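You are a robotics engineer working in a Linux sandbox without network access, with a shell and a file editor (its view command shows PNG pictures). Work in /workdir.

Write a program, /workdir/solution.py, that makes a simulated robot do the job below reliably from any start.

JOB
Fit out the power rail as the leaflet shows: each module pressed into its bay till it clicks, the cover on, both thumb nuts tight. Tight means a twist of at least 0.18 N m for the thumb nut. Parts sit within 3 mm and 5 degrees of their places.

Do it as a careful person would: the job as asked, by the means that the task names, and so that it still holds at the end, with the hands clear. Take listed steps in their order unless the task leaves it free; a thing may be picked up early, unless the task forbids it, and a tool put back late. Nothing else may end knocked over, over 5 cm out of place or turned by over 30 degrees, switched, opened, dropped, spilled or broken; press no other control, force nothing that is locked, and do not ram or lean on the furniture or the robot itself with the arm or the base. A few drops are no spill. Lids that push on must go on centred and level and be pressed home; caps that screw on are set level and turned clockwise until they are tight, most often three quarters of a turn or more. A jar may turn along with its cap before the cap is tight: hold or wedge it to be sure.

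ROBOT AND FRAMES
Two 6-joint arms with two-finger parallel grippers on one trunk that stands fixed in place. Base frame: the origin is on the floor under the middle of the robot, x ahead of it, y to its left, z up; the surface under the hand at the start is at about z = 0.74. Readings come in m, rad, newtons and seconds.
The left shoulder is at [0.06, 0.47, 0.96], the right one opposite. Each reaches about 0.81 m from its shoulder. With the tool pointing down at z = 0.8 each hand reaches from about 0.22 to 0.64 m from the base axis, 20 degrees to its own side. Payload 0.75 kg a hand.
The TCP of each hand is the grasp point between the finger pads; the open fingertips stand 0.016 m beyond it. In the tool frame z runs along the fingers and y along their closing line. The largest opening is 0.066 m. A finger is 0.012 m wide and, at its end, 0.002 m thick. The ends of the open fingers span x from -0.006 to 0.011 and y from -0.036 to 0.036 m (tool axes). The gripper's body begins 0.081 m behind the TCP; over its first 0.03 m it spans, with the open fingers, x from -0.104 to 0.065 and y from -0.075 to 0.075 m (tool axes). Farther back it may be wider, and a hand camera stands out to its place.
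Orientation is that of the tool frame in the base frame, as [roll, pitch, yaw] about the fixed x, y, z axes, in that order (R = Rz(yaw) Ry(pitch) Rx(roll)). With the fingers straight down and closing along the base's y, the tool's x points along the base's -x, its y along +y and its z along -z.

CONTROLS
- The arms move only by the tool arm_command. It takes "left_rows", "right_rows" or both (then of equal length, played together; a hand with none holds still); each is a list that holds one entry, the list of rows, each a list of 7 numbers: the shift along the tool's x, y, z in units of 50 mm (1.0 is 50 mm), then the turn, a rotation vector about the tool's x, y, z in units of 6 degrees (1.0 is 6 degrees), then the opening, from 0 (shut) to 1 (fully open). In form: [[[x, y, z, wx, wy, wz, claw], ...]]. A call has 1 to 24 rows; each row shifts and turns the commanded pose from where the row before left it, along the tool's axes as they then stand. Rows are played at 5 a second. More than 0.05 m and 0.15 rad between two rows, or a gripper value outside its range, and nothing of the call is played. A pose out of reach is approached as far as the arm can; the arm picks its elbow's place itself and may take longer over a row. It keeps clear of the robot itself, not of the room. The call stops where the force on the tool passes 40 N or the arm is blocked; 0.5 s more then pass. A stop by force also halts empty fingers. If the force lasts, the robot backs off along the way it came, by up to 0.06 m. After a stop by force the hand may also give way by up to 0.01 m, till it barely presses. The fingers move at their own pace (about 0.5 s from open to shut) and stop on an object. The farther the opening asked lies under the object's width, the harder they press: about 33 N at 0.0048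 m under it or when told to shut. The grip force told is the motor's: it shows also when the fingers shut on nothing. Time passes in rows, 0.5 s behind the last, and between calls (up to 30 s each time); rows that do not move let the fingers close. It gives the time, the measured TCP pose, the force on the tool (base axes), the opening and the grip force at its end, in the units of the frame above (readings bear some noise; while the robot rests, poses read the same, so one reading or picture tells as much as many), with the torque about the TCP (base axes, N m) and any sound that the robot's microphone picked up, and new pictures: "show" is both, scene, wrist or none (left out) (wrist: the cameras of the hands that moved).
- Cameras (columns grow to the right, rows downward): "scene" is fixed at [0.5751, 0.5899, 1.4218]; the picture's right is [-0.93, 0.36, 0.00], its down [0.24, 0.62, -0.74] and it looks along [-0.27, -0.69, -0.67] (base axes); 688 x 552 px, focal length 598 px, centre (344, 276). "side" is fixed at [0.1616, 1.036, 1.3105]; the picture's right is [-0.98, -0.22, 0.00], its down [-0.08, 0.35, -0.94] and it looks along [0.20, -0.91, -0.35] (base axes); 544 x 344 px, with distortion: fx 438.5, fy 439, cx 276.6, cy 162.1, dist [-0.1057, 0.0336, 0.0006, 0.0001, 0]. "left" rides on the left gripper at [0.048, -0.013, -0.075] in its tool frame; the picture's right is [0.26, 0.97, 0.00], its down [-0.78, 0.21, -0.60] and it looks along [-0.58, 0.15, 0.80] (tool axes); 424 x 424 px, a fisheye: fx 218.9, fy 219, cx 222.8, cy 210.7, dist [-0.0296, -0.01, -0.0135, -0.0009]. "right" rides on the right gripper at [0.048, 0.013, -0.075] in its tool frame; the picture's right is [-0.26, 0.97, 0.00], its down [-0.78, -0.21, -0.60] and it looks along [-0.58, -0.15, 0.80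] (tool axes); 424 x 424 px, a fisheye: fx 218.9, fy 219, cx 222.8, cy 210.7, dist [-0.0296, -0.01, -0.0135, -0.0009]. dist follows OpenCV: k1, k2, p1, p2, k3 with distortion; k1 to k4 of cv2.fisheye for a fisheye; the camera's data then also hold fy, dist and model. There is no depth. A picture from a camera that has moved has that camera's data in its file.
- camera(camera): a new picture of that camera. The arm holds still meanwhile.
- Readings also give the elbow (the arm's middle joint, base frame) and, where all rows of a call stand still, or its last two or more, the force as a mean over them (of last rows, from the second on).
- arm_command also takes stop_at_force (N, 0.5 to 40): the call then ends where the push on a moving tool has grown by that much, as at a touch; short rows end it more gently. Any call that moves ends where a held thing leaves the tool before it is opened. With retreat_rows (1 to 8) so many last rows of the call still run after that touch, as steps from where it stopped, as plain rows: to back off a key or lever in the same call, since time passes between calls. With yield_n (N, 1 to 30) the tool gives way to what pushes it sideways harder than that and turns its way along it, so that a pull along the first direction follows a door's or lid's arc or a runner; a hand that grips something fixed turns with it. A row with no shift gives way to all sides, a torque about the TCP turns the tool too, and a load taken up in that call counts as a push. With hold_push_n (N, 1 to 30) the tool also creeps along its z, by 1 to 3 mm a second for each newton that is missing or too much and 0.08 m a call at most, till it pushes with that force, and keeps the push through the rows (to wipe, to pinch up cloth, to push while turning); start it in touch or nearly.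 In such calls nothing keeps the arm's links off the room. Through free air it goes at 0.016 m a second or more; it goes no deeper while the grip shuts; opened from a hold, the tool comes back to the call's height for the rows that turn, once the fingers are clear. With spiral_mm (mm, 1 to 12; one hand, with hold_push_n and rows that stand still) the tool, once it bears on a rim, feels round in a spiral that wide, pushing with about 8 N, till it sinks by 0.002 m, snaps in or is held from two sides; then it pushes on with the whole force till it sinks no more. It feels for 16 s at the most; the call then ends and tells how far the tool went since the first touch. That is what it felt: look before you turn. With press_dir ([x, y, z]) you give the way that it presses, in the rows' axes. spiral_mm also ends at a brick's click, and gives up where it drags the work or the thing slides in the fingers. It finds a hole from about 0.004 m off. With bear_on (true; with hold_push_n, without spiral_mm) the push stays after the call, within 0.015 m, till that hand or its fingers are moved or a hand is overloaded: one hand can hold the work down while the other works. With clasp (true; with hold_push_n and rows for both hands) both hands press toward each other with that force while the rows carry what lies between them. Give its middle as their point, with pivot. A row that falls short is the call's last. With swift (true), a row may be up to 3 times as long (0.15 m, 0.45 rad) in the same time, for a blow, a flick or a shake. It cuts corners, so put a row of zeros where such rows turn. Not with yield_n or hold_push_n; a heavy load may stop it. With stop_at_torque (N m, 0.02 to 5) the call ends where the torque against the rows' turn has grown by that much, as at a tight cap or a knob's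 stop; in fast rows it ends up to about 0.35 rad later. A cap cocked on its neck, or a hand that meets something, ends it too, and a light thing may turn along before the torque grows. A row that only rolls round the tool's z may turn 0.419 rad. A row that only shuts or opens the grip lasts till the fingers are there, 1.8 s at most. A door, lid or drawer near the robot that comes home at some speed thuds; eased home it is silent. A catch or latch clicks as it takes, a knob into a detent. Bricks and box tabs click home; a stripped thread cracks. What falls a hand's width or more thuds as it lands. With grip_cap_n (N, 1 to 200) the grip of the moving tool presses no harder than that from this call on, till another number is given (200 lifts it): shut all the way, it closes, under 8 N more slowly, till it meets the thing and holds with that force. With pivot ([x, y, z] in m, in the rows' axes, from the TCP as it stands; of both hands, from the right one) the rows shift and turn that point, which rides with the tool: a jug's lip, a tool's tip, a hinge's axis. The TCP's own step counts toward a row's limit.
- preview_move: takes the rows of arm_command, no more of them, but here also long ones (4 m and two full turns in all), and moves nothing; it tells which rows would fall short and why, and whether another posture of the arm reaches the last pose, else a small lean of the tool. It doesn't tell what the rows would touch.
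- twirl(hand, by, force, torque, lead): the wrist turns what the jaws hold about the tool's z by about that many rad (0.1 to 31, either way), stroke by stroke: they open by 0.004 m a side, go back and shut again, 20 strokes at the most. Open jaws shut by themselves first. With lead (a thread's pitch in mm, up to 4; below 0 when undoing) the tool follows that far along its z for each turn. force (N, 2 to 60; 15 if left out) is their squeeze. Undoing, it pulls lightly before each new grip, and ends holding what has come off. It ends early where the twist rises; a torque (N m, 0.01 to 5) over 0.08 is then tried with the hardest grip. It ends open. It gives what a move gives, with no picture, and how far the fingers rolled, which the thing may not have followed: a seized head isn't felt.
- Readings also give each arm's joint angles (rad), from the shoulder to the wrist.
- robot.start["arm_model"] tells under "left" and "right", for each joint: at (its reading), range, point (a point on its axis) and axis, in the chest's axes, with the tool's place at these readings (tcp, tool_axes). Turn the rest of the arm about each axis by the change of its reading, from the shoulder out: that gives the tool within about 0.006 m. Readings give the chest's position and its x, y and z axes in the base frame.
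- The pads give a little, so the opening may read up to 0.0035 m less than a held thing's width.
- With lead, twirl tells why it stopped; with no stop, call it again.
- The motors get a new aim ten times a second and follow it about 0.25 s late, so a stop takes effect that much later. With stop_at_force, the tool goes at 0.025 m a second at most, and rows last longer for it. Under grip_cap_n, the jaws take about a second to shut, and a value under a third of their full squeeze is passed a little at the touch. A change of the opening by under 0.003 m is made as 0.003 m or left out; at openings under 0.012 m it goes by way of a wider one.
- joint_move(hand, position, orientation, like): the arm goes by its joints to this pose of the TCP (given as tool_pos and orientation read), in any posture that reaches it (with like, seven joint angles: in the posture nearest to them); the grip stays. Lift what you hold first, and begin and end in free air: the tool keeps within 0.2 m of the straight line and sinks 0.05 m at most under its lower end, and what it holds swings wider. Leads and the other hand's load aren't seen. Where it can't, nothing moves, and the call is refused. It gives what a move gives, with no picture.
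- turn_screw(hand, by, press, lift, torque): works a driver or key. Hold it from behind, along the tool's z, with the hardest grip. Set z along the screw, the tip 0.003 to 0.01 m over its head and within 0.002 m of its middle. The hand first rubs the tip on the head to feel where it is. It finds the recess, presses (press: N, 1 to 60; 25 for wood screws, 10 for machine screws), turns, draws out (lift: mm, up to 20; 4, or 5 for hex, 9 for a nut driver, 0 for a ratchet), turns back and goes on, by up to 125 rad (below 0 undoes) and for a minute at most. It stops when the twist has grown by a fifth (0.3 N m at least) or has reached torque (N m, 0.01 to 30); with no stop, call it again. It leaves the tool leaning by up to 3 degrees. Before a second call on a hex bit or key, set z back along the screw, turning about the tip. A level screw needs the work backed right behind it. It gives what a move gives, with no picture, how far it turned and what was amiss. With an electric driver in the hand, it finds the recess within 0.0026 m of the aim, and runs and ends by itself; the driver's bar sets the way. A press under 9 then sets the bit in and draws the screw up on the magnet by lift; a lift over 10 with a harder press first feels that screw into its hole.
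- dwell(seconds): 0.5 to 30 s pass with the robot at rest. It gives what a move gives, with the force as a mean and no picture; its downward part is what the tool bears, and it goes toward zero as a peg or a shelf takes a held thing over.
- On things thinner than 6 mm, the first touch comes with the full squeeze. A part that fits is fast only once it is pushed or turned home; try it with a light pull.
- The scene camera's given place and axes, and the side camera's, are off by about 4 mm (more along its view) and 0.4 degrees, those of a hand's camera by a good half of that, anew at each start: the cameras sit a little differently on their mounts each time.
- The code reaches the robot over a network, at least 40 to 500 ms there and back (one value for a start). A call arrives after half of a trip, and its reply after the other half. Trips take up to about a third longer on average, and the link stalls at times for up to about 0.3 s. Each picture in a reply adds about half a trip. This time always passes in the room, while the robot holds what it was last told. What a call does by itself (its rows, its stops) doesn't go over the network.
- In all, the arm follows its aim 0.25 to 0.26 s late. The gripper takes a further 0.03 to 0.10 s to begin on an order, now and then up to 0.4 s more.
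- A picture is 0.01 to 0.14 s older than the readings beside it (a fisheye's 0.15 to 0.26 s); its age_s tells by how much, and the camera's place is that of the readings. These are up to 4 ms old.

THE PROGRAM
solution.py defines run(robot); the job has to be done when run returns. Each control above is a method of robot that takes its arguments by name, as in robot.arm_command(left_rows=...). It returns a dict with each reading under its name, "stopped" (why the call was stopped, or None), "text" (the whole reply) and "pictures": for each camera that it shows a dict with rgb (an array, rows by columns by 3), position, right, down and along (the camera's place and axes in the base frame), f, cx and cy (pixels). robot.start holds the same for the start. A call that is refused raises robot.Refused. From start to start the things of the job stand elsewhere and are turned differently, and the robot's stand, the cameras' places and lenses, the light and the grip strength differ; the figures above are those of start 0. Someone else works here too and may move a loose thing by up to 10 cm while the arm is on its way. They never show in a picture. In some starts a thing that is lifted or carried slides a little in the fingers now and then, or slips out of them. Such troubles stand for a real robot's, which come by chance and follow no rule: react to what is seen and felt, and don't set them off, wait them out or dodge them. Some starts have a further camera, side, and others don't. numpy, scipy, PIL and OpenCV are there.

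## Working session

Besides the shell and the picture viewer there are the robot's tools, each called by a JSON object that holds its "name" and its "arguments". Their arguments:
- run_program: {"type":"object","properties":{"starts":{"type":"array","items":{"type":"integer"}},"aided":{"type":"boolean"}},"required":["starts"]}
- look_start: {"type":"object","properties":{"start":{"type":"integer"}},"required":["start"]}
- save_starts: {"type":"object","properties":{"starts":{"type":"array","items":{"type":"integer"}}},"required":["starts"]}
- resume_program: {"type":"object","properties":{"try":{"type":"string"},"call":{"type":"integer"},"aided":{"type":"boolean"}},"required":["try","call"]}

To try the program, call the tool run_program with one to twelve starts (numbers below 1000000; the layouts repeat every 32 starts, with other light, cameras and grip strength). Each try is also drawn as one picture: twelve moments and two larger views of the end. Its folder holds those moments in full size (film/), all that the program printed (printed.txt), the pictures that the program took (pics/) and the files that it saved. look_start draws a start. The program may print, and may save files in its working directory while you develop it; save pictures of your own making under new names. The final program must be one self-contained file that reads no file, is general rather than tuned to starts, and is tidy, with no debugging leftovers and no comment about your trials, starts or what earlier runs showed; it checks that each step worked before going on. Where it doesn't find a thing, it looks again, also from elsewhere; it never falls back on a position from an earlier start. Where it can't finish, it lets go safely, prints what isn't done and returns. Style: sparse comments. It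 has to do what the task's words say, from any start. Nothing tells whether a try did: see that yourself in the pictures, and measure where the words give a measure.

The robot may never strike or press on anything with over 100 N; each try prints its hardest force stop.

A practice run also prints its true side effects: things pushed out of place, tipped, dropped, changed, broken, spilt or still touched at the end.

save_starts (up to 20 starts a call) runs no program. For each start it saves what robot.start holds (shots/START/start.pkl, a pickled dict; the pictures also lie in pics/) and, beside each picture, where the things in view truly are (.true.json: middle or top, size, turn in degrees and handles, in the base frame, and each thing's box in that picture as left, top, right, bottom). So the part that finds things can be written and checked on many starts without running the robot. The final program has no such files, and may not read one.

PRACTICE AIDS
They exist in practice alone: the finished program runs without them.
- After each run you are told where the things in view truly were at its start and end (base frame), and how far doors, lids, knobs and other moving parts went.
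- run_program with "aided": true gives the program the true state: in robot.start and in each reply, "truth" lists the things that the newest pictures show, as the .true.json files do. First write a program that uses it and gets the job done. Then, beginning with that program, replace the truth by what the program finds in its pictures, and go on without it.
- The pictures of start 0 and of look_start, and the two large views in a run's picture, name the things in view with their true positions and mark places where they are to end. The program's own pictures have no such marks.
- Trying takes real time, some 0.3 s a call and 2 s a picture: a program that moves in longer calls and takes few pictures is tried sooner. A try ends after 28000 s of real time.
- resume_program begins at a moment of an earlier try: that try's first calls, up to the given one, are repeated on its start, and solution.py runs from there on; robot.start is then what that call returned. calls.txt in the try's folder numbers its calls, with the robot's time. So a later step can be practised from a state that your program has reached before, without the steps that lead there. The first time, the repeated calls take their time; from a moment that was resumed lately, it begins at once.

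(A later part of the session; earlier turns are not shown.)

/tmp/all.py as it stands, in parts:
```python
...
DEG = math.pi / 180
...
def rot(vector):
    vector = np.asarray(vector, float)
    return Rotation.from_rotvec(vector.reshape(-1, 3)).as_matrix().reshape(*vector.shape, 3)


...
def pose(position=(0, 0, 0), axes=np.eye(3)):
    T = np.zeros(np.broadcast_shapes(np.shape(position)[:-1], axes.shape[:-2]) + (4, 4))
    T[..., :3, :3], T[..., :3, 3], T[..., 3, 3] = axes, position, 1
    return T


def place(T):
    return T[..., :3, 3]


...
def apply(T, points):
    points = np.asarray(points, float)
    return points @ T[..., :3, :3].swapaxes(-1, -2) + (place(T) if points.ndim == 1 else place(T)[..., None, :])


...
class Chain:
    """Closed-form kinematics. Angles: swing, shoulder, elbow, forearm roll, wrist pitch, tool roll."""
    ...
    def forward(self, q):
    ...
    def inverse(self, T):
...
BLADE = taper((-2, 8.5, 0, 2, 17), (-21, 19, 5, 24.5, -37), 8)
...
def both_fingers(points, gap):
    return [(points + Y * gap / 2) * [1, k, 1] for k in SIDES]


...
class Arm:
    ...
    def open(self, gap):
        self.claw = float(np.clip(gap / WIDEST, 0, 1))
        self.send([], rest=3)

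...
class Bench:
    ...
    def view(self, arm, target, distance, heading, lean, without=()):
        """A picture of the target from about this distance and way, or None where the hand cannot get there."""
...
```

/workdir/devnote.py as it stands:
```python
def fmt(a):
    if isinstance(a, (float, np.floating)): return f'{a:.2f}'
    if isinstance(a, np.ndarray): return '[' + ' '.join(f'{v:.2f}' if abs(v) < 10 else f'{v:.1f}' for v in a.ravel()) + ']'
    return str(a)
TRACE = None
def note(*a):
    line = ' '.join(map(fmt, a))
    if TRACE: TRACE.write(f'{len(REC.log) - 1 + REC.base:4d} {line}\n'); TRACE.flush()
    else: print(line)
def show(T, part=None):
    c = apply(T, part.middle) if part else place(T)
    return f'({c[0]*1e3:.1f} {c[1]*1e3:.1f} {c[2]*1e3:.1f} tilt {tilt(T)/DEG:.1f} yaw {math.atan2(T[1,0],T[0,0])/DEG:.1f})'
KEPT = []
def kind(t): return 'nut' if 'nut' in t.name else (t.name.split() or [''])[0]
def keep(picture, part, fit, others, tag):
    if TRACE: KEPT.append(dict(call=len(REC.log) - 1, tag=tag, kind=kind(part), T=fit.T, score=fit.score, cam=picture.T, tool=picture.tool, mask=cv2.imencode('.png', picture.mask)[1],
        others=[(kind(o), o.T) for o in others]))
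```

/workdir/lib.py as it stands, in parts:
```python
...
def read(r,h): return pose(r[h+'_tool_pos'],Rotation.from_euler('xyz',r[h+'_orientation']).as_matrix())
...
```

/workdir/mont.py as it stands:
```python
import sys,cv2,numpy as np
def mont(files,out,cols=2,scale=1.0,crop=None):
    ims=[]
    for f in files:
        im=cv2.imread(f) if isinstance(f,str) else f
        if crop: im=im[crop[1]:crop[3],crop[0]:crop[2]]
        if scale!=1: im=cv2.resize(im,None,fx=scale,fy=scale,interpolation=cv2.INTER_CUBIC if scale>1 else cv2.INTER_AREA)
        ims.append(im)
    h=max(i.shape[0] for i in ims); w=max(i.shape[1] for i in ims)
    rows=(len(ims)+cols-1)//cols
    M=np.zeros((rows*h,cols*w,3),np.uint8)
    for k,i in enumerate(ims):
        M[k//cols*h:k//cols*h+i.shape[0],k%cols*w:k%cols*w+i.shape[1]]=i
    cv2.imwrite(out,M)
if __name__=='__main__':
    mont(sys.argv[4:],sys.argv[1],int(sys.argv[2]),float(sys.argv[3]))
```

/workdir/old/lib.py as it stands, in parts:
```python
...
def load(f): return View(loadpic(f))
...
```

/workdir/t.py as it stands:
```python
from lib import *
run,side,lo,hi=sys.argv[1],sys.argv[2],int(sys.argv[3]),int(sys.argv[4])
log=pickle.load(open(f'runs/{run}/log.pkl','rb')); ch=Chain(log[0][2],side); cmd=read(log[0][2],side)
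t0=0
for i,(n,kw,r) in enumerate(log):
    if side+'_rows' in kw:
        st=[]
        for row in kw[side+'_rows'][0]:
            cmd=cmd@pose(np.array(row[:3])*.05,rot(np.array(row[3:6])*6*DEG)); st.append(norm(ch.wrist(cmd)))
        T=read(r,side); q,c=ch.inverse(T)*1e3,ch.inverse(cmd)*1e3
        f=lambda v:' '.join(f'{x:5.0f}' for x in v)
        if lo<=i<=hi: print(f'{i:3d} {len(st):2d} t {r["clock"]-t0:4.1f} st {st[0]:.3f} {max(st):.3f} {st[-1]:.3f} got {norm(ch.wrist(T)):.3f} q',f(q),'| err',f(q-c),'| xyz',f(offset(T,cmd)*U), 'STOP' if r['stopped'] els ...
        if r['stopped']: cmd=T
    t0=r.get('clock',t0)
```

```bash
cd /workdir && cp t.py js.py && python3 js.py 023_start1 left 0 300 | sed 's/ q .*| err/ err/; s/| xyz.*//; s/  */ /g' | head -90
```

```text
 1 3 t 1.2 st 0.487 0.487 0.487 got 0.487 err 0 0 0 0 0 0 
 5 6 t 2.3 st 0.474 0.474 0.412 got 0.414 err 2 20 -8 -7 8 2 
 9 10 t 4.5 st 0.403 0.403 0.322 got 0.322 err 6 6 0 -13 -12 9 
 19 12 t 3.1 st 0.343 0.508 0.508 got 0.508 err 4 -8 0 -6 9 5 
 21 19 t 5.4 st 0.506 0.506 0.485 got 0.486 err -0 27 -7 -6 1 2 
 23 11 t 4.1 st 0.484 0.484 0.473 got 0.473 err 6 21 -1 -10 -8 8 
 25 11 t 3.8 st 0.476 0.490 0.490 got 0.489 err 2 -11 8 -7 1 2 
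 27 11 t 9.2 st 0.474 0.474 0.326 got 0.326 err 7 10 -1 -12 -15 7 
 64 16 t 4.0 st 0.352 0.567 0.564 got 0.565 err 3 -7 -8 -2 6 2 
 66 3 t 2.0 st 0.564 0.564 0.564 got 0.565 err 2 -4 -7 -1 7 3 
 67 2 t 1.0 st 0.562 0.562 0.562 got 0.565 err 3 30 -21 -6 17 7 
 68 2 t 1.2 st 0.563 0.563 0.563 got 0.563 err 2 -11 -2 -1 2 -2 
 69 2 t 1.1 st 0.564 0.564 0.564 got 0.563 err 2 31 4 -2 -1 5 
 70 8 t 2.3 st 0.562 0.562 0.560 got 0.562 err -1 -21 -18 5 14 -2 
 71 3 t 1.3 st 0.560 0.560 0.560 got 0.562 err -1 -29 -20 2 -12 -1 
 72 3 t 1.2 st 0.559 0.559 0.559 got 0.561 err -2 -45 -19 5 -2 -1 
 73 6 t 1.9 st 0.560 0.563 0.563 got 0.563 err 2 36 2 -4 1 -1 
 74 3 t 1.3 st 0.563 0.563 0.563 got 0.563 err 2 35 2 -3 1 -1 
 76 23 t 5.8 st 0.565 0.565 0.401 got 0.403 err -3 24 -8 -8 5 4 
 78 3 t 3.1 st 0.401 0.401 0.401 got 0.403 err -2 23 -7 -9 5 -0 
 79 22 t 5.2 st 0.399 0.399 0.322 got 0.325 err -0 -13 -9 -11 5 5 
 81 3 t 1.6 st 0.323 0.326 0.326 got 0.325 err -1 -11 4 -3 -1 -3 
 82 5 t 1.6 st 0.327 0.329 0.329 got 0.328 err -2 -13 2 6 -1 -5 
 83 2 t 1.1 st 0.325 0.325 0.325 got 0.328 err -4 -11 -10 -6 5 8 
 84 2 t 1.0 st 0.325 0.325 0.325 got 0.328 err -1 22 -11 -1 -1 5 
 85 3 t 1.5 st 0.325 0.325 0.325 got 0.327 err 0 20 -9 3 -4 -0 
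 86 4 t 1.5 st 0.324 0.324 0.322 got 0.325 err -1 22 -11 -11 4 2 
 88 24 t 6.0 st 0.323 0.452 0.452 got 0.451 err -4 -11 6 -1 -4 10 
 89 24 t 5.4 st 0.458 0.546 0.546 got 0.546 err -3 -1 -5 8 12 1 
 90 7 t 2.1 st 0.549 0.551 0.547 got 0.548 err -2 -5 -11 6 5 -10 
 92 2 t 1.6 st 0.539 0.539 0.539 got 0.541 err 0 44 -18 9 11 -12 
 93 2 t 1.1 st 0.538 0.538 0.538 got 0.540 err -3 44 -14 8 5 -11 
 94 2 t 1.0 st 0.538 0.538 0.538 got 0.540 err -2 42 -15 8 4 -11 
 95 12 t 3.1 st 0.538 0.539 0.539 got 0.540 err -2 -6 -3 -11 -7 14 
 96 4 t 1.5 st 0.544 0.553 0.553 got 0.554 err -0 -9 -9 -3 6 -4 
 98 1 t 1.3 st 0.553 0.553 0.553 got 0.554 err -1 -8 -10 4 6 -7 
 99 3 t 1.3 st 0.553 0.553 0.553 got 0.554 err 1 -0 -11 1 6 -5 
100 4 t 1.4 st 0.552 0.555 0.555 got 0.555 err 0 41 -6 5 1 -11 
101 24 t 5.6 st 0.557 0.562 0.562 got 0.563 err 1 41 -7 -1 11 -9 
102 14 t 3.4 st 0.562 0.562 0.558 got 0.559 err 0 -7 -10 0 5 -2 
104 3 t 2.2 st 0.558 0.558 0.558 got 0.559 err -0 -2 -13 -3 9 -2 
105 2 t 1.1 st 0.555 0.555 0.555 got 0.557 err -1 36 -10 -2 9 -2 
106 2 t 1.0 st 0.557 0.557 0.557 got 0.557 err -1 -7 -2 -4 9 6 
107 8 t 2.3 st 0.555 0.555 0.554 got 0.556 err 1 -23 -14 2 3 -1 
108 3 t 1.2 st 0.555 0.555 0.555 got 0.557 err -0 -26 -22 1 -6 1 
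109 3 t 1.3 st 0.552 0.552 0.552 got 0.556 err 4 -48 -29 -3 -6 1 
110 3 t 1.2 st 0.551 0.551 0.551 got 0.555 err 3 -66 -32 -5 -17 2 
111 6 t 1.9 st 0.552 0.556 0.556 got 0.557 err 0 40 -2 -1 3 3 
112 3 t 1.5 st 0.556 0.556 0.556 got 0.557 err 1 37 -2 -3 2 5 
114 15 t 4.2 st 0.544 0.544 0.324 got 0.324 err 1 10 -3 -11 -12 10 
125 3 t 1.4 st 0.324 0.324 0.324 got 0.323 err 3 5 2 -11 -9 10 
171 13 t 3.3 st 0.345 0.538 0.538 got 0.539 err -2 2 -4 -11 5 6 
173 3 t 3.3 st 0.538 0.538 0.538 got 0.539 err -3 3 -3 -9 1 2 
174 21 t 5.0 st 0.539 0.539 0.531 got 0.534 err -6 7 -17 -6 12 0 
176 2 t 1.5 st 0.526 0.526 0.526 got 0.529 err -3 35 -19 -7 13 -3 
177 5 t 1.6 st 0.525 0.525 0.521 got 0.523 err -2 3 -14 -3 9 -4 
178 2 t 1.0 st 0.521 0.521 0.521 got 0.523 err -6 35 -10 -2 4 0 
179 2 t 1.1 st 0.521 0.521 0.521 got 0.523 err -6 37 -11 -2 5 -0 
180 3 t 1.4 st 0.521 0.521 0.521 got 0.523 err -6 37 -11 -4 4 2 
181 3 t 1.5 st 0.521 0.521 0.521 got 0.522 err -6 35 -9 -5 2 3 
182 5 t 1.6 st 0.523 0.529 0.529 got 0.529 err -5 47 -2 -11 0 9 
183 3 t 2.5 st 0.529 0.529 0.529 got 0.529 err -5 45 -3 -10 0 7 
184 6 t 1.9 st 0.530 0.530 0.527 got 0.529 err -4 2 -12 -10 10 10 
186 2 t 1.5 st 0.526 0.526 0.526 got 0.528 err 0 4 -14 -12 9 9 
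187 5 t 1.6 st 0.525 0.525 0.522 got 0.524 err -1 4 -11 -7 6 3 
188 2 t 1.1 st 0.522 0.522 0.522 got 0.524 err -7 43 -11 -7 6 4 
189 2 t 1.0 st 0.522 0.522 0.522 got 0.524 err -7 43 -11 -8 5 5 
190 3 t 1.5 st 0.522 0.522 0.522 got 0.523 err -6 42 -11 -7 6 2 
191 4 t 1.5 st 0.523 0.525 0.525 got 0.525 err -6 49 -4 -9 4 7 
193 24 t 6.0 st 0.527 0.547 0.547 got 0.547 err -1 2 4 -7 -3 -2 
194 24 t 5.5 st 0.548 0.559 0.559 got 0.560 err -0 5 -5 -6 2 -1 
195 24 t 5.4 st 0.560 0.568 0.568 got 0.569 err -2 5 -5 -2 3 -10 
196 9 t 2.5 st 0.569 0.569 0.560 got 0.562 err -1 3 -16 -3 2 7 
197 5 t 1.6 st 0.560 0.560 0.560 got 0.562 err -2 -4 -19 1 12 11 
198 1 t 0.9 st 0.560 0.560 0.560 got 0.562 err -2 4 -15 -3 5 6 
199 3 t 1.5 st 0.560 0.560 0.560 got 0.562 err -1 6 -14 -8 2 9 
200 4 t 1.4 st 0.562 0.563 0.563 got 0.563 err -2 45 1 5 -7 -3 
201 24 t 6.8 st 0.558 0.558 0.431 got 0.432 err -7 29 -6 -2 -11 4 
202 15 t 3.6 st 0.424 0.424 0.323 got 0.323 err -1 18 -2 -8 -16 15 
238 11 t 3.0 st 0.333 0.421 0.421 got 0.421 err 0 -1 0 2 9 -8 
240 12 t 3.6 st 0.415 0.415 0.324 got 0.326 err -5 25 -4 -13 -17 15 
252 3 t 1.3 st 0.324 0.324 0.324 got 0.325 err 0 20 -1 -14 -11 17 
263 11 t 2.9 st 0.337 0.436 0.436 got 0.436 err 0 6 4 -25 0 25 
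265 12 t 3.5 st 0.430 0.430 0.325 got 0.327 err -5 35 -6 -13 -17 19 
290 11 t 2.9 st 0.335 0.386 0.382 got 0.387 err -8 14 -19 -23 8 20 
292 3 t 2.9 st 0.382 0.382 0.382 got 0.386 err -8 16 -17 -22 7 19 
293 14 t 3.6 st 0.392 0.453 0.453 got 0.454 err -11 15 -5 -18 -1 11 
295 2 t 1.5 st 0.449 0.449 0.449 got 0.454 err -12 17 -22 -14 18 6 
296 4 t 1.5 st 0.449 0.449 0.448 got 0.452 err -14 14 -18 -6 9 3 
297 3 t 1.4 st 0.448 0.448 0.448 got 0.452 err -11 16 -19 -18 11 14 
```

```bash
cd /workdir && cat > t.py <<'E'
from lib import *
def bf16(a):
    a=np.float32(a).view(np.uint32); return ((a+0x8000)&0xffff0000).astype(np.uint32).view(np.float32).astype(float)
H={'exact':lambda a:a,'r2':lambda a:np.round(a,2),'r3':lambda a:np.round(a,3),'r4':lambda a:np.round(a,4),'f16':lambda a:np.float16(a).astype(float),'bf16':bf16}
for run in ('023_start1','023_start7','013_start4'):
  log=pickle.load(open(f'runs/{run}/log.pkl','rb'))
  for side in ('left','right'):
    ch=Chain(log[0][2],side)
    for name,h in H.items():
        cmd=read(log[0][2],side); E=[]; rows=0; N=[]
        for i,(n,kw,r) in enumerate(log):
            if side+'_rows' in kw:
                for row in kw[side+'_rows'][0]:
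                    row=h(np.array(row)); cmd=cmd@pose(row[:3]*.05,rot(row[3:6]*6*DEG)); rows+=1
                T=read(r,side)
                if r['stopped']: cmd=T; rows=0
                else: E.append((ch.inverse(T)-ch.inverse(cmd))*1e3); N.append(rows)
        E=np.array(E); print(run,side,name,max(N),np.sqrt((E**2).mean(0)))
E
python3 t.py
```

```text
023_start1 left exact 925 [ 4.96 24.9  18.16  9.6  11.34  9.21]
023_start1 left r2 925 [ 9.99 26.42 24.43  8.96 12.46 10.88]
023_start1 left r3 925 [ 5.08 24.58 18.27  9.94 11.55 10.08]
023_start1 left r4 925 [ 4.97 24.98 18.3   9.6  11.4   9.18]
023_start1 left f16 925 [ 4.98 24.99 18.36  9.57 11.42  9.14]
023_start1 left bf16 925 [ 5.01 24.83 17.59 13.47 12.72 12.2 ]
023_start1 right exact 1948 [ 3.45 17.88 16.9   7.28 13.26  5.98]
023_start1 right r2 1948 [  8.6   60.19 102.09  21.91  50.52  33.91]
023_start1 right r3 1948 [ 4.24 17.03 18.23  6.44 12.94  6.27]
023_start1 right r4 1948 [ 3.49 17.83 17.    7.12 13.33  5.96]
023_start1 right f16 1948 [ 3.49 17.91 16.73  7.22 13.23  6.46]
023_start1 right bf16 1948 [ 3.31 17.74 18.84  8.05 15.57  9.83]
023_start7 left exact 1430 [ 4.54 16.93  7.81 10.78  7.62  9.93]
023_start7 left r2 1430 [ 7.93 20.07 15.14 24.07 16.7  24.06]
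023_start7 left r3 1430 [ 4.52 18.16  9.13 10.82  8.41 10.15]
023_start7 left r4 1430 [ 4.61 16.93  7.8  10.78  7.63  9.99]
023_start7 left f16 1430 [ 4.51 16.9   7.91 10.55  7.7   9.79]
023_start7 left bf16 1430 [ 7.88 16.98  8.42 10.83  7.66 11.7 ]
023_start7 right exact 2432 [ 5.05 19.19  9.59  7.19 10.04  6.63]
023_start7 right r2 2432 [17.27 49.67 94.61 40.62 57.38 57.67]
023_start7 right r3 2432 [ 4.48 20.16 11.49  6.76 10.03  7.4 ]
023_start7 right r4 2432 [ 5.03 19.25  9.72  7.15 10.15  6.59]
023_start7 right f16 2432 [ 5.44 19.13  9.48  7.18 10.15  6.62]
023_start7 right bf16 2432 [ 7.38 20.74 14.79 10.66 10.63 11.33]
013_start4 left exact 603 [ 3.27 27.24 11.38 11.37  9.02  9.13]
013_start4 left r2 603 [ 3.83 28.38 19.78  9.81 15.05 10.57]
013_start4 left r3 603 [ 3.36 27.01 11.51 11.8   9.48  9.58]
013_start4 left r4 603 [ 3.25 27.23 11.36 11.34  9.04  9.11]
013_start4 left f16 603 [ 3.2  27.27 11.38 11.14  8.93  8.89]
013_start4 left bf16 603 [ 3.22 27.06 11.38 12.08  9.66  8.73]
013_start4 right exact 617 [ 3.71 28.18 15.49 10.25  8.5   9.65]
013_start4 right r2 617 [ 4.82 31.   23.99 14.67 14.83 17.07]
013_start4 right r3 617 [ 3.89 27.87 13.36  9.81  8.1   9.5 ]
013_start4 right r4 617 [ 3.71 28.18 15.44 10.28  8.5   9.69]
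013_start4 right f16 617 [ 3.73 28.18 15.39 10.13  8.48  9.7 ]
013_start4 right bf16 617 [ 4.64 27.64 12.88  9.74  8.85 11.9 ]
```

```bash
cd /workdir && cat > t.py <<'E'
from lib import *
log=pickle.load(open(f'runs/023_start1/log.pkl','rb'))
ck=pickle.load(open('runs/023_start1/ck_done5.pkl','rb')); a=ck['arms'][0]; print(a['lag']*1e3, a['errors']/DEG)
for n in ('survey','done1','done2','done3','done4','done5','done6','done7'):
    for a_ in pickle.load(open(f'runs/023_start1/ck_{n}.pkl','rb'))['arms']: print(n,a_['side'][0],(a_['lag']*1e3).round().astype(int).tolist())
ch=Chain(log[0][2],'left')
for i in range(325,345):
    n,kw,r=log[i]
    if 'left_rows' in kw:
        T=ch.forward(ch.inverse(read(r,'left'))+a['errors']); print(i,place(T)*1e3,r['left_contact_force'], 'tips z',apply(T,np.vstack(both_fingers(BLADE,.042)))[:,2].min()*1e3)
print(log[338][2]['text'][:700]); print(np.array(log[338][1]['left_rows'][0]))
E
python3 t.py
```

```text
[[ -4.59   3.63  -6.1  -11.37 -14.88  10.3 ]
 [ -0.15  67.19   1.92 -13.1    3.51  15.79]] [ 1.21 -0.29  0.09 -3.15 -0.5  -3.33]
survey l [[1, -9, -3, -7, -5, 3], [3, 29, 5, -5, 5, 4]]
survey r [[-5, -11, -5, 7, -7, -9], [-2, 33, 8, 13, 1, -3]]
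done1 l [[4, -9, -8, -4, -10, 5], [3, 29, 5, -9, 11, 5]]
done1 r [[-3, -1, -16, 9, 1, -20], [0, 38, -9, 19, 10, -7]]
done2 l [[-1, -7, -11, 1, -1, -6], [0, 36, -2, 6, 7, -6]]
done2 r [[-3, -1, -16, 9, 1, -20], [0, 38, -9, 19, 10, -7]]
done3 l [[0, -7, -7, -5, -6, -6], [0, 30, -2, 6, 7, 2]]
done3 r [[-1, -8, -3, -11, -2, -3], [5, 38, 9, -3, 5, 7]]
done4 l [[-4, 3, -8, -7, -10, -2], [-1, 45, -1, -4, 5, 11]]
done4 r [[-1, -2, -13, -6, 0, -1], [4, 40, 5, -5, 9, 4]]
done5 l [[-5, 4, -6, -11, -15, 10], [0, 67, 2, -13, 4, 16]]
done5 r [[-1, -11, -5, -3, -8, -3], [3, 29, 10, -1, 7, 4]]
done6 l [[-3, 5, -6, -4, -9, -4], [1, 41, 4, 9, 1, 2]]
done6 r [[0, -13, -2, 7, -10, -1], [2, 17, 9, -2, 6, -2]]
done7 l [[-1, 5, 0, -4, -21, 1], [1, 40, 4, 2, 1, 2]]
done7 r [[-2, -13, -18, 3, 11, 1], [3, 33, -10, 9, 16, 11]]
325 [508.17  85.49 835.63] [-6.4, 8.1, 6.8] tips z 816.688665123843
326 [509.9   86.86 835.66] [-12.7, 9.6, -0.6] tips z 816.8535370759654
327 [511.49  85.7  837.91] [-5.4, 3.7, 0.7] tips z 819.0513857052133
328 [514.49  83.3  870.27] [-0.8, 0.2, -2.7] tips z 851.2671534092269
329 [514.79  83.01 871.48] [-0.3, 0.7, -3.5] tips z 852.4369718027765
330 [503.11  87.29 859.59] [8.4, -9.2, 0.0] tips z 838.3779173254936
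331 [502.53  83.98 847.13] [2.0, -1.5, 2.0] tips z 828.1000907488931
332 [498.47  88.27 824.18] [6.3, -8.7, 0.5] tips z 804.3845706723628
333 [498.88  90.47 824.32] [6.8, -8.1, 0.0] tips z 804.4706936407707
334 [498.84  91.98 824.38] [6.0, -7.0, -0.9] tips z 804.6703838401143
335 [498.52  92.8  824.35] [5.8, -7.7, -0.5] tips z 804.539507231258
336 [498.04  93.46 824.25] [6.0, -5.8, -0.8] tips z 804.5792823568318
337 [498.03  93.75 824.06] [5.7, -6.0, -0.7] tips z 804.5811475057667
338 [503.82  93.56 839.29] [-4.5, 5.9, 1.6] tips z 820.2515763375035
340 [512.17  84.93 847.18] [-7.0, 7.4, 0.2] tips z 827.6855629382284
341 [505.42  90.15 833.75] [0.6, -2.9, 2.0] tips z 814.5097491054657
342 [508.07  85.08 836.04] [-6.2, 9.3, 0.6] tips z 816.9984348453845
343 [507.97  84.98 836.04] [-5.0, 4.2, 1.4] tips z 816.9983279177368
344 [510.7   87.85 835.92] [-11.2, 4.4, 1.0] tips z 816.9041720108734
clock: 638.6
left_tool_pos: [0.501, 0.0891, 0.8396]
left_orientation: [3.056, 0.529, 2.878]
left_contact_force: [-4.5, 5.9, 1.6]
left_torque: [-0.05, -0.01, -0.02]
left_finger_gap: 0.0423
left_grip_force: 0.3
left_joint angles: [0.831, 0.696, 0.0, 1.361, -0.531, 0.742, 0.923]
left_elbow: [0.2211, 0.2939, 1.1521]
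right_tool_pos: [0.2963, -0.3978, 0.9723]
right_orientation: [3.121, 0.011, 3.133]
right_contact_force: [-0.3, 0.2, -0.7]
right_torque: [-0.03, -0.03, -0.01]
right_finger_gap: 0.0504
right_grip_force: 0.0
right_joint angles: [0.281, -0.333, 0.0, 2.213, 0.019, 1.248, 0.283]
right_elbow: [0.02, -0.4818, 1.263]
left joints allow a turn about the tool's z of: [3.84, -2.094]
chest positio
[[-0.59 -0.21 -0.43  0.35 -0.68 -0.26  0.64]
 [ 0.2   0.05  0.19 -0.49  0.23 -0.44  0.64]
 [ 0.19  0.04  0.2  -0.49  0.23 -0.44  0.64]
 [-0.02 -0.   -0.01 -0.6   0.01 -1.05  0.64]
 [-0.02 -0.   -0.01 -0.6   0.02 -1.05  0.64]
 [-0.01 -0.   -0.01 -0.61  0.02 -1.05  0.64]
 [ 0.01 -0.01 -0.   -0.6   0.06 -1.07  0.64]
 [-0.01 -0.   -0.   -0.61  0.02 -1.06  0.64]
 [ 0.    0.    0.    0.    0.    0.    0.64]]
```

```bash
cd /workdir; wc -l src/*; cat build.sh; cat src/00_head.py src/10_kin.py src/20_cam.py
```

```text
  105 src/00_head.py
   45 src/10_kin.py
  140 src/20_cam.py
  142 src/30_fit.py
  169 src/40_parts.py
  184 src/50_arm.py
   63 src/60_terrain.py
  217 src/65_sight.py
  195 src/70_bench.py
   84 src/75_plan.py
  152 src/80_handle.py
  180 src/85_job.py
  104 src/87_cover.py
  164 src/88_nuts.py
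   68 src/90_run.py
 2012 total
#!/bin/bash
# build.sh [experiment]  : dev build;  build.sh final : final build
cd /workdir
if [ "$1" = final ]; then cat src/*.py | python3 strip.py > solution.py; else cat src/*.py $1 dev.py > solution.py; fi
python3 -m py_compile solution.py && wc -l solution.py
"""Fits out the power rail: four modules, the cover and two thumb nuts."""
import copy
import itertools
import math

import cv2
import numpy as np
from scipy.optimize import least_squares
from scipy.spatial.transform import Rotation

X, Y, Z = np.eye(3)
MM = 0.001
DEG = math.pi / 180
SIDES = (-1, 1)
random = np.random.default_rng(0)


class Trouble(Exception):
    """A step did not work."""


# ---------------------------------------------------------------- poses (4 x 4, single or stacked)

def norm(v):
    return np.sqrt(np.einsum("...i,...i", v, v))


def unit(v):
    return v / norm(v)[..., None]


def rot(vector):
    vector = np.asarray(vector, float)
    return Rotation.from_rotvec(vector.reshape(-1, 3)).as_matrix().reshape(*vector.shape, 3)


def spin(axis, angle):
    return rot(np.multiply.outer(angle, axis))


def rotvec(T):
    return Rotation.from_matrix(T[..., :3, :3].reshape(-1, 3, 3)).as_rotvec().reshape(*T.shape[:-2], 3)


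def pose(position=(0, 0, 0), axes=np.eye(3)):
    T = np.zeros(np.broadcast_shapes(np.shape(position)[:-1], axes.shape[:-2]) + (4, 4))
    T[..., :3, :3], T[..., :3, 3], T[..., 3, 3] = axes, position, 1
    return T


def place(T):
    return T[..., :3, 3]


def inv(T):
    back = T[..., :3, :3].swapaxes(-1, -2)
    return pose(-(back @ T[..., :3, 3:])[..., 0], back)


def apply(T, points):
    points = np.asarray(points, float)
    return points @ T[..., :3, :3].swapaxes(-1, -2) + (place(T) if points.ndim == 1 else place(T)[..., None, :])


def shifted(T, by):
    return pose(place(T) + by, T[..., :3, :3])


def turned(T, vector, about):
    return pose(about, rot(vector)) @ shifted(T, -about)


def nudged(T, step):
    return pose(place(T) + step[..., :3], rot(step[..., 3:]) @ T[..., :3, :3])


def offset(T, origin):
    return np.concatenate([place(T) - place(origin), rotvec(T @ inv(origin))], -1)


def apart(A, B):
    step = offset(A, B)
    return norm(step[..., :3]), norm(step[..., 3:])


def between(A, B, shares):
    return nudged(A, np.multiply.outer(shares, offset(B, A)))


def leeway(shift, turn):
    """Six numbers from mm and degrees, each given once or for every axis."""
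    return np.concatenate([np.ones(3) * shift * MM, np.ones(3) * turn * DEG])


def tool_axes(heading, lean):
    """Fingers point down and lean towards the heading; the camera is on the rear side."""
    return spin(Z, heading) @ spin(Y, math.pi - lean)


def tilt(T):
    return np.arccos(np.clip(T[..., 2, 2], -1, 1))


def level(T):
    return pose(place(T), spin(Z, np.arctan2(T[..., 1, 0], T[..., 0, 0])))


# ---------------------------------------------------------------- arm geometry

class Chain:
    """Closed-form kinematics. Angles: swing, shoulder, elbow, forearm roll, wrist pitch, tool roll."""

    JOINTS = [0, 1, 3, 4, 5, 6]

    def __init__(self, start, side):
        model = start["arm_model"][side]
        points, axes, at, ranges = (np.array(model[key])[self.JOINTS] for key in ("point", "axis", "at", "range"))
        self.shoulder = points[1] + start["chest position"]
        upper, fore, hand = points[2] - points[1], points[4] - points[2], model["tcp"] - points[4]
        self.upper, self.fore, self.hand = norm(upper), norm(fore), norm(hand)
        self.crank = math.acos(upper[2] / self.upper) - at[1]
        self.sign = np.sign([axes[0, 2], 1, 1, axes[3] @ fore, 1, axes[5] @ hand])
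        self.limits = np.sort(ranges * self.sign[:, None]).T

    def forward(self, q):
        swing, shoulder, elbow, twist, pitch, roll = np.moveaxis(q, -1, 0)
        R = spin(Z, swing)
        point = self.shoulder + (R @ spin(Y, shoulder + self.crank))[..., 2] * self.upper
        R = R @ spin(Y, shoulder + elbow)
        point = point + R[..., 2] * self.fore
        R = R @ spin(Z, twist) @ spin(Y, pitch) @ spin(Z, roll)
        return pose(point + R[..., 2] * self.hand, R)

    def wrist(self, T):
        """The wrist's place as seen from the shoulder."""
        return place(T) - T[..., :3, 2] * self.hand - self.shoulder

    def inverse(self, T):
        w = self.wrist(T)
        cosine = (norm(w) ** 2 - self.upper ** 2 - self.fore ** 2) / (2 * self.upper * self.fore)
        bend = np.arccos(np.clip(cosine, -1, 1))
        lift = np.arctan2(self.fore * np.sin(bend), self.upper + self.fore * np.cos(bend))
        swing = np.arctan2(w[..., 1], w[..., 0])
        slope = np.arctan2(norm(w[..., :2]), w[..., 2]) - lift
        M = (spin(Z, swing) @ spin(Y, slope + bend)).swapaxes(-1, -2) @ T[..., :3, :3]
        return np.stack([swing, slope - self.crank, bend + self.crank, np.arctan2(M[..., 1, 2], M[..., 0, 2]),
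                         tilt(M), np.arctan2(M[..., 2, 1], -M[..., 2, 0])], -1)

    def jacobian(self, q):
        return offset(self.forward(q + 1e-6 * np.eye(6)), self.forward(q)).T / 1e-6


# ---------------------------------------------------------------- pictures

ANY = np.zeros(3)
LIGHT = np.ones(3) / 3
DARK = -LIGHT
WARM = np.array([0.7, 0.0, -0.7])


def sample(image, pixels):
    flat = np.asarray(pixels, np.float32).reshape(-1, 2)
    grid = np.zeros(((len(flat) // 1024 + 1) * 1024, 2), np.float32)
    grid[:len(flat)] = flat
    values = cv2.remap(image, grid.reshape(-1, 1024, 2), None, cv2.INTER_LINEAR)
    return values.reshape(-1, *image.shape[2:])[:len(flat)].reshape(pixels.shape[:-1] + image.shape[2:])


class Picture:
    """A picture of a hand's fisheye camera. The mask tells which pixels show the room."""

    DIRECTIONS = 12

    def __init__(self, shot):
        self.rgb = cv2.GaussianBlur(np.asarray(shot["rgb"], np.float32), (0, 0), 0.6)
        self.fx, self.fy, self.cx, self.cy = (float(shot[key]) for key in ("f", "fy", "cx", "cy"))
        self.lens = [float(k) for k in shot["dist"][3::-1]]
        axes = np.array([shot["right"], shot["down"], shot["along"]], float).T
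        self.T = pose(shot["position"], Rotation.from_matrix(axes).as_matrix())
        self.mask = np.zeros(self.rgb.shape[:2], np.uint8)
        self.mask[3:-3, 3:-3] = 255
        self.maps = {}

    def taken_from(self, T):
        same = copy.copy(self)
        same.T = T
        return same

    def pixels(self, points):
        """Pixels of points in the camera's own frame."""
        x, y, z = np.moveaxis(points, -1, 0)
        r = np.sqrt(x * x + y * y) + 1e-12
        angle = np.minimum(np.arctan2(r, z), 1.35)
        square, bend = angle * angle, 0.0
        for k in self.lens:
            bend = (bend + k) * square
        scale = (1 + bend) * angle / r
        return np.stack([x * scale * self.fx + self.cx, y * scale * self.fy + self.cy], -1)

    def project(self, points):
        return self.pixels(apply(inv(self.T), points))

    def blank(self, solid):
        """Takes a convex solid, given by its points, out of the mask."""
        hull = cv2.convexHull(np.round(self.project(solid)).astype(np.int32))
        cv2.fillConvexPoly(self.mask, hull, 0)
        cv2.polylines(self.mask, [hull], True, 0, 7)

    def shows(self, points):
        own = apply(inv(self.T), points)
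        return (sample(self.mask, self.pixels(own)) > 250) & (own[..., 2] > 0.47 * norm(own))

    def visible(self, shape, T, others=()):
        """The edge points of a shape at T that this picture shows."""
        eye = apply(inv(T), place(self.T))
        edges = shape.outline(eye)
        edges = edges[self.shows(apply(T, edges[:, 0]))]
        edges = edges[~shape.hides(edges[:, 0], eye, -0.25 * MM)]
        for other in others:
            points = apply(inv(other.T) @ T, edges[:, 0])
            edges = edges[~other.shape.hides(points, apply(inv(other.T), place(self.T)), 0.5 * MM)]
        return edges

    def trace(self, edges, T):
        """Pixels of the edge points and their inward normals in the picture."""
        seen = inv(self.T) @ T
        at = self.pixels(apply(seen, edges[:, 0]))
        along, inward = (self.pixels(apply(seen, edges[:, 0] + 1e-4 * edges[:, k])) - at for k in (1, 2))
        normal = unit(along + 1e-12)[..., ::-1] * [1, -1]
        return at, normal * np.where((normal * inward).sum(-1) < 0, -1, 1)[..., None]

    def steps(self, at, normal, cue, reach):
        """Distance to the best colour step along each normal, and how far it can be trusted."""
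        pitch = 0.5 if reach < 5 else 1.0
        t = np.arange(-reach - 2 * pitch, reach + 2.1 * pitch, pitch)
        line = at[:, None] + t[:, None] * normal[:, None]
        aside = (normal[:, ::-1] * [1.2, -1.2])[:, None]
        profile = sum(sample(self.rgb, line + k * aside) for k in (-1, 0, 1)) / 3
        level = profile.mean(1, keepdims=True)
        level = 0.5 * level + 0.5 * level.mean(2, keepdims=True) + 15
        slope = (profile[:, 2:] - profile[:, :-2]) / (2 * pitch * level)
        response = np.where(cue.any(1)[:, None], (slope * cue[:, None]).sum(2), np.sqrt((slope ** 2).mean(2)))
        left, mid, right = response[:, :-2], response[:, 1:-1], response[:, 2:]
        t = t[2:-2]
        merit = ((mid > left) & (mid >= right)) * np.sqrt(np.clip(mid, 0, 0.25)) * np.exp(-(t / reach) ** 2)
        best = np.arange(len(at)), merit.argmax(1)
        fraction = 0.5 * (left - right)[best] / np.minimum((left - 2 * mid + right)[best], -1e-9)
        trust = (merit[best] > 0) * np.clip((mid[best] - 0.01) / 0.04, 0, 1)
        return t[best[1]] + pitch * np.clip(fraction, -1, 1), trust

    def equations(self, edges, T, reach):
        """How a small shift and turn of T moves the edges, and how far they should move."""
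        at, normal = self.trace(edges, T)
        points = apply(T, edges[:, 0])
        pull = np.stack([((self.project(points + 1e-5 * e) - at) * normal).sum(1) / 1e-5 for e in (X, Y, Z)], 1)
        return np.hstack([pull, np.cross(points - place(T), pull)]), *self.steps(at, normal, edges[:, 3], reach)

    def edge_distances(self):
        """For each direction, each pixel's distance in quarter pixels to a faint and to a clear edge that runs that way."""
        soft = np.log(cv2.GaussianBlur(self.rgb, (0, 0), 0.6) + 15)
        gx, gy = (cv2.Sobel(soft, -1, *order, scale=1 / 8) for order in ((1, 0), (0, 1)))
        xx, yy, xy = (product @ np.float32(LIGHT) for product in (gx * gx, gy * gy, gx * gy))
        angle, size = 0.5 * np.arctan2(2 * xy, xx - yy), np.sqrt(xx + yy)
        grid = np.stack(np.meshgrid(*(np.arange(n) for n in size.shape[::-1])), -1)
        across = np.stack([np.cos(angle), np.sin(angle)], -1)
        crest = (size >= sample(size, grid + across)) & (size >= sample(size, grid - across)) & (self.mask > 0)
        ways = [np.cos(2 * (angle - k * math.pi / self.DIRECTIONS)) > 0.85 for k in range(self.DIRECTIONS)]
        return [[cv2.convertScaleAbs(cv2.distanceTransform(np.uint8(~(crest & way & (size > least))), cv2.DIST_L2, 3).clip(0, 63), alpha=4)
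                 for least in (0.018, 0.05)] for way in ways]

    def edge_map(self, spread):
        if not self.maps:
            self.maps["distances"] = self.edge_distances()
        if spread not in self.maps:
            nearness = np.float32(0.5 * np.exp(-0.5 * (np.arange(256) / 4 / spread) ** 2))
            layers = [cv2.LUT(faint, nearness) + cv2.LUT(clear, nearness) for faint, clear in self.maps["distances"]]
            self.maps[spread] = np.int8([120 * layer - 84 * cv2.blur(layer, (27, 27)) for layer in layers])
        return self.maps[spread]

    def rate(self, shape, edges, poses, spread):
        """A rough measure of how well the edge points at each of many poses match, and how many count."""
        seen = inv(self.T) @ poses
        points, ahead = (np.float32(apply(seen, edges[:, 0] + step * edges[:, 1])) for step in (0, MM))
        at = self.pixels(points)
        run = self.pixels(ahead) - at
        way = np.rint(np.arctan2(run[..., 0], -run[..., 1]) / math.pi * self.DIRECTIONS).astype(int) % self.DIRECTIONS
        u, v = (np.clip(np.rint(at[..., k]).astype(int), 0, self.mask.shape[1 - k] - 1) for k in (0, 1))
        counts = (self.mask[v, u] > 0) & (points[..., 2] > 0.47 * norm(points))
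        counts &= ~shape.hides(edges[:, 0], place(inv(seen))[:, None], -0.25 * MM)
        return np.stack([(self.edge_map(spread)[way, v, u] * counts).sum(1), counts.sum(1)])
```

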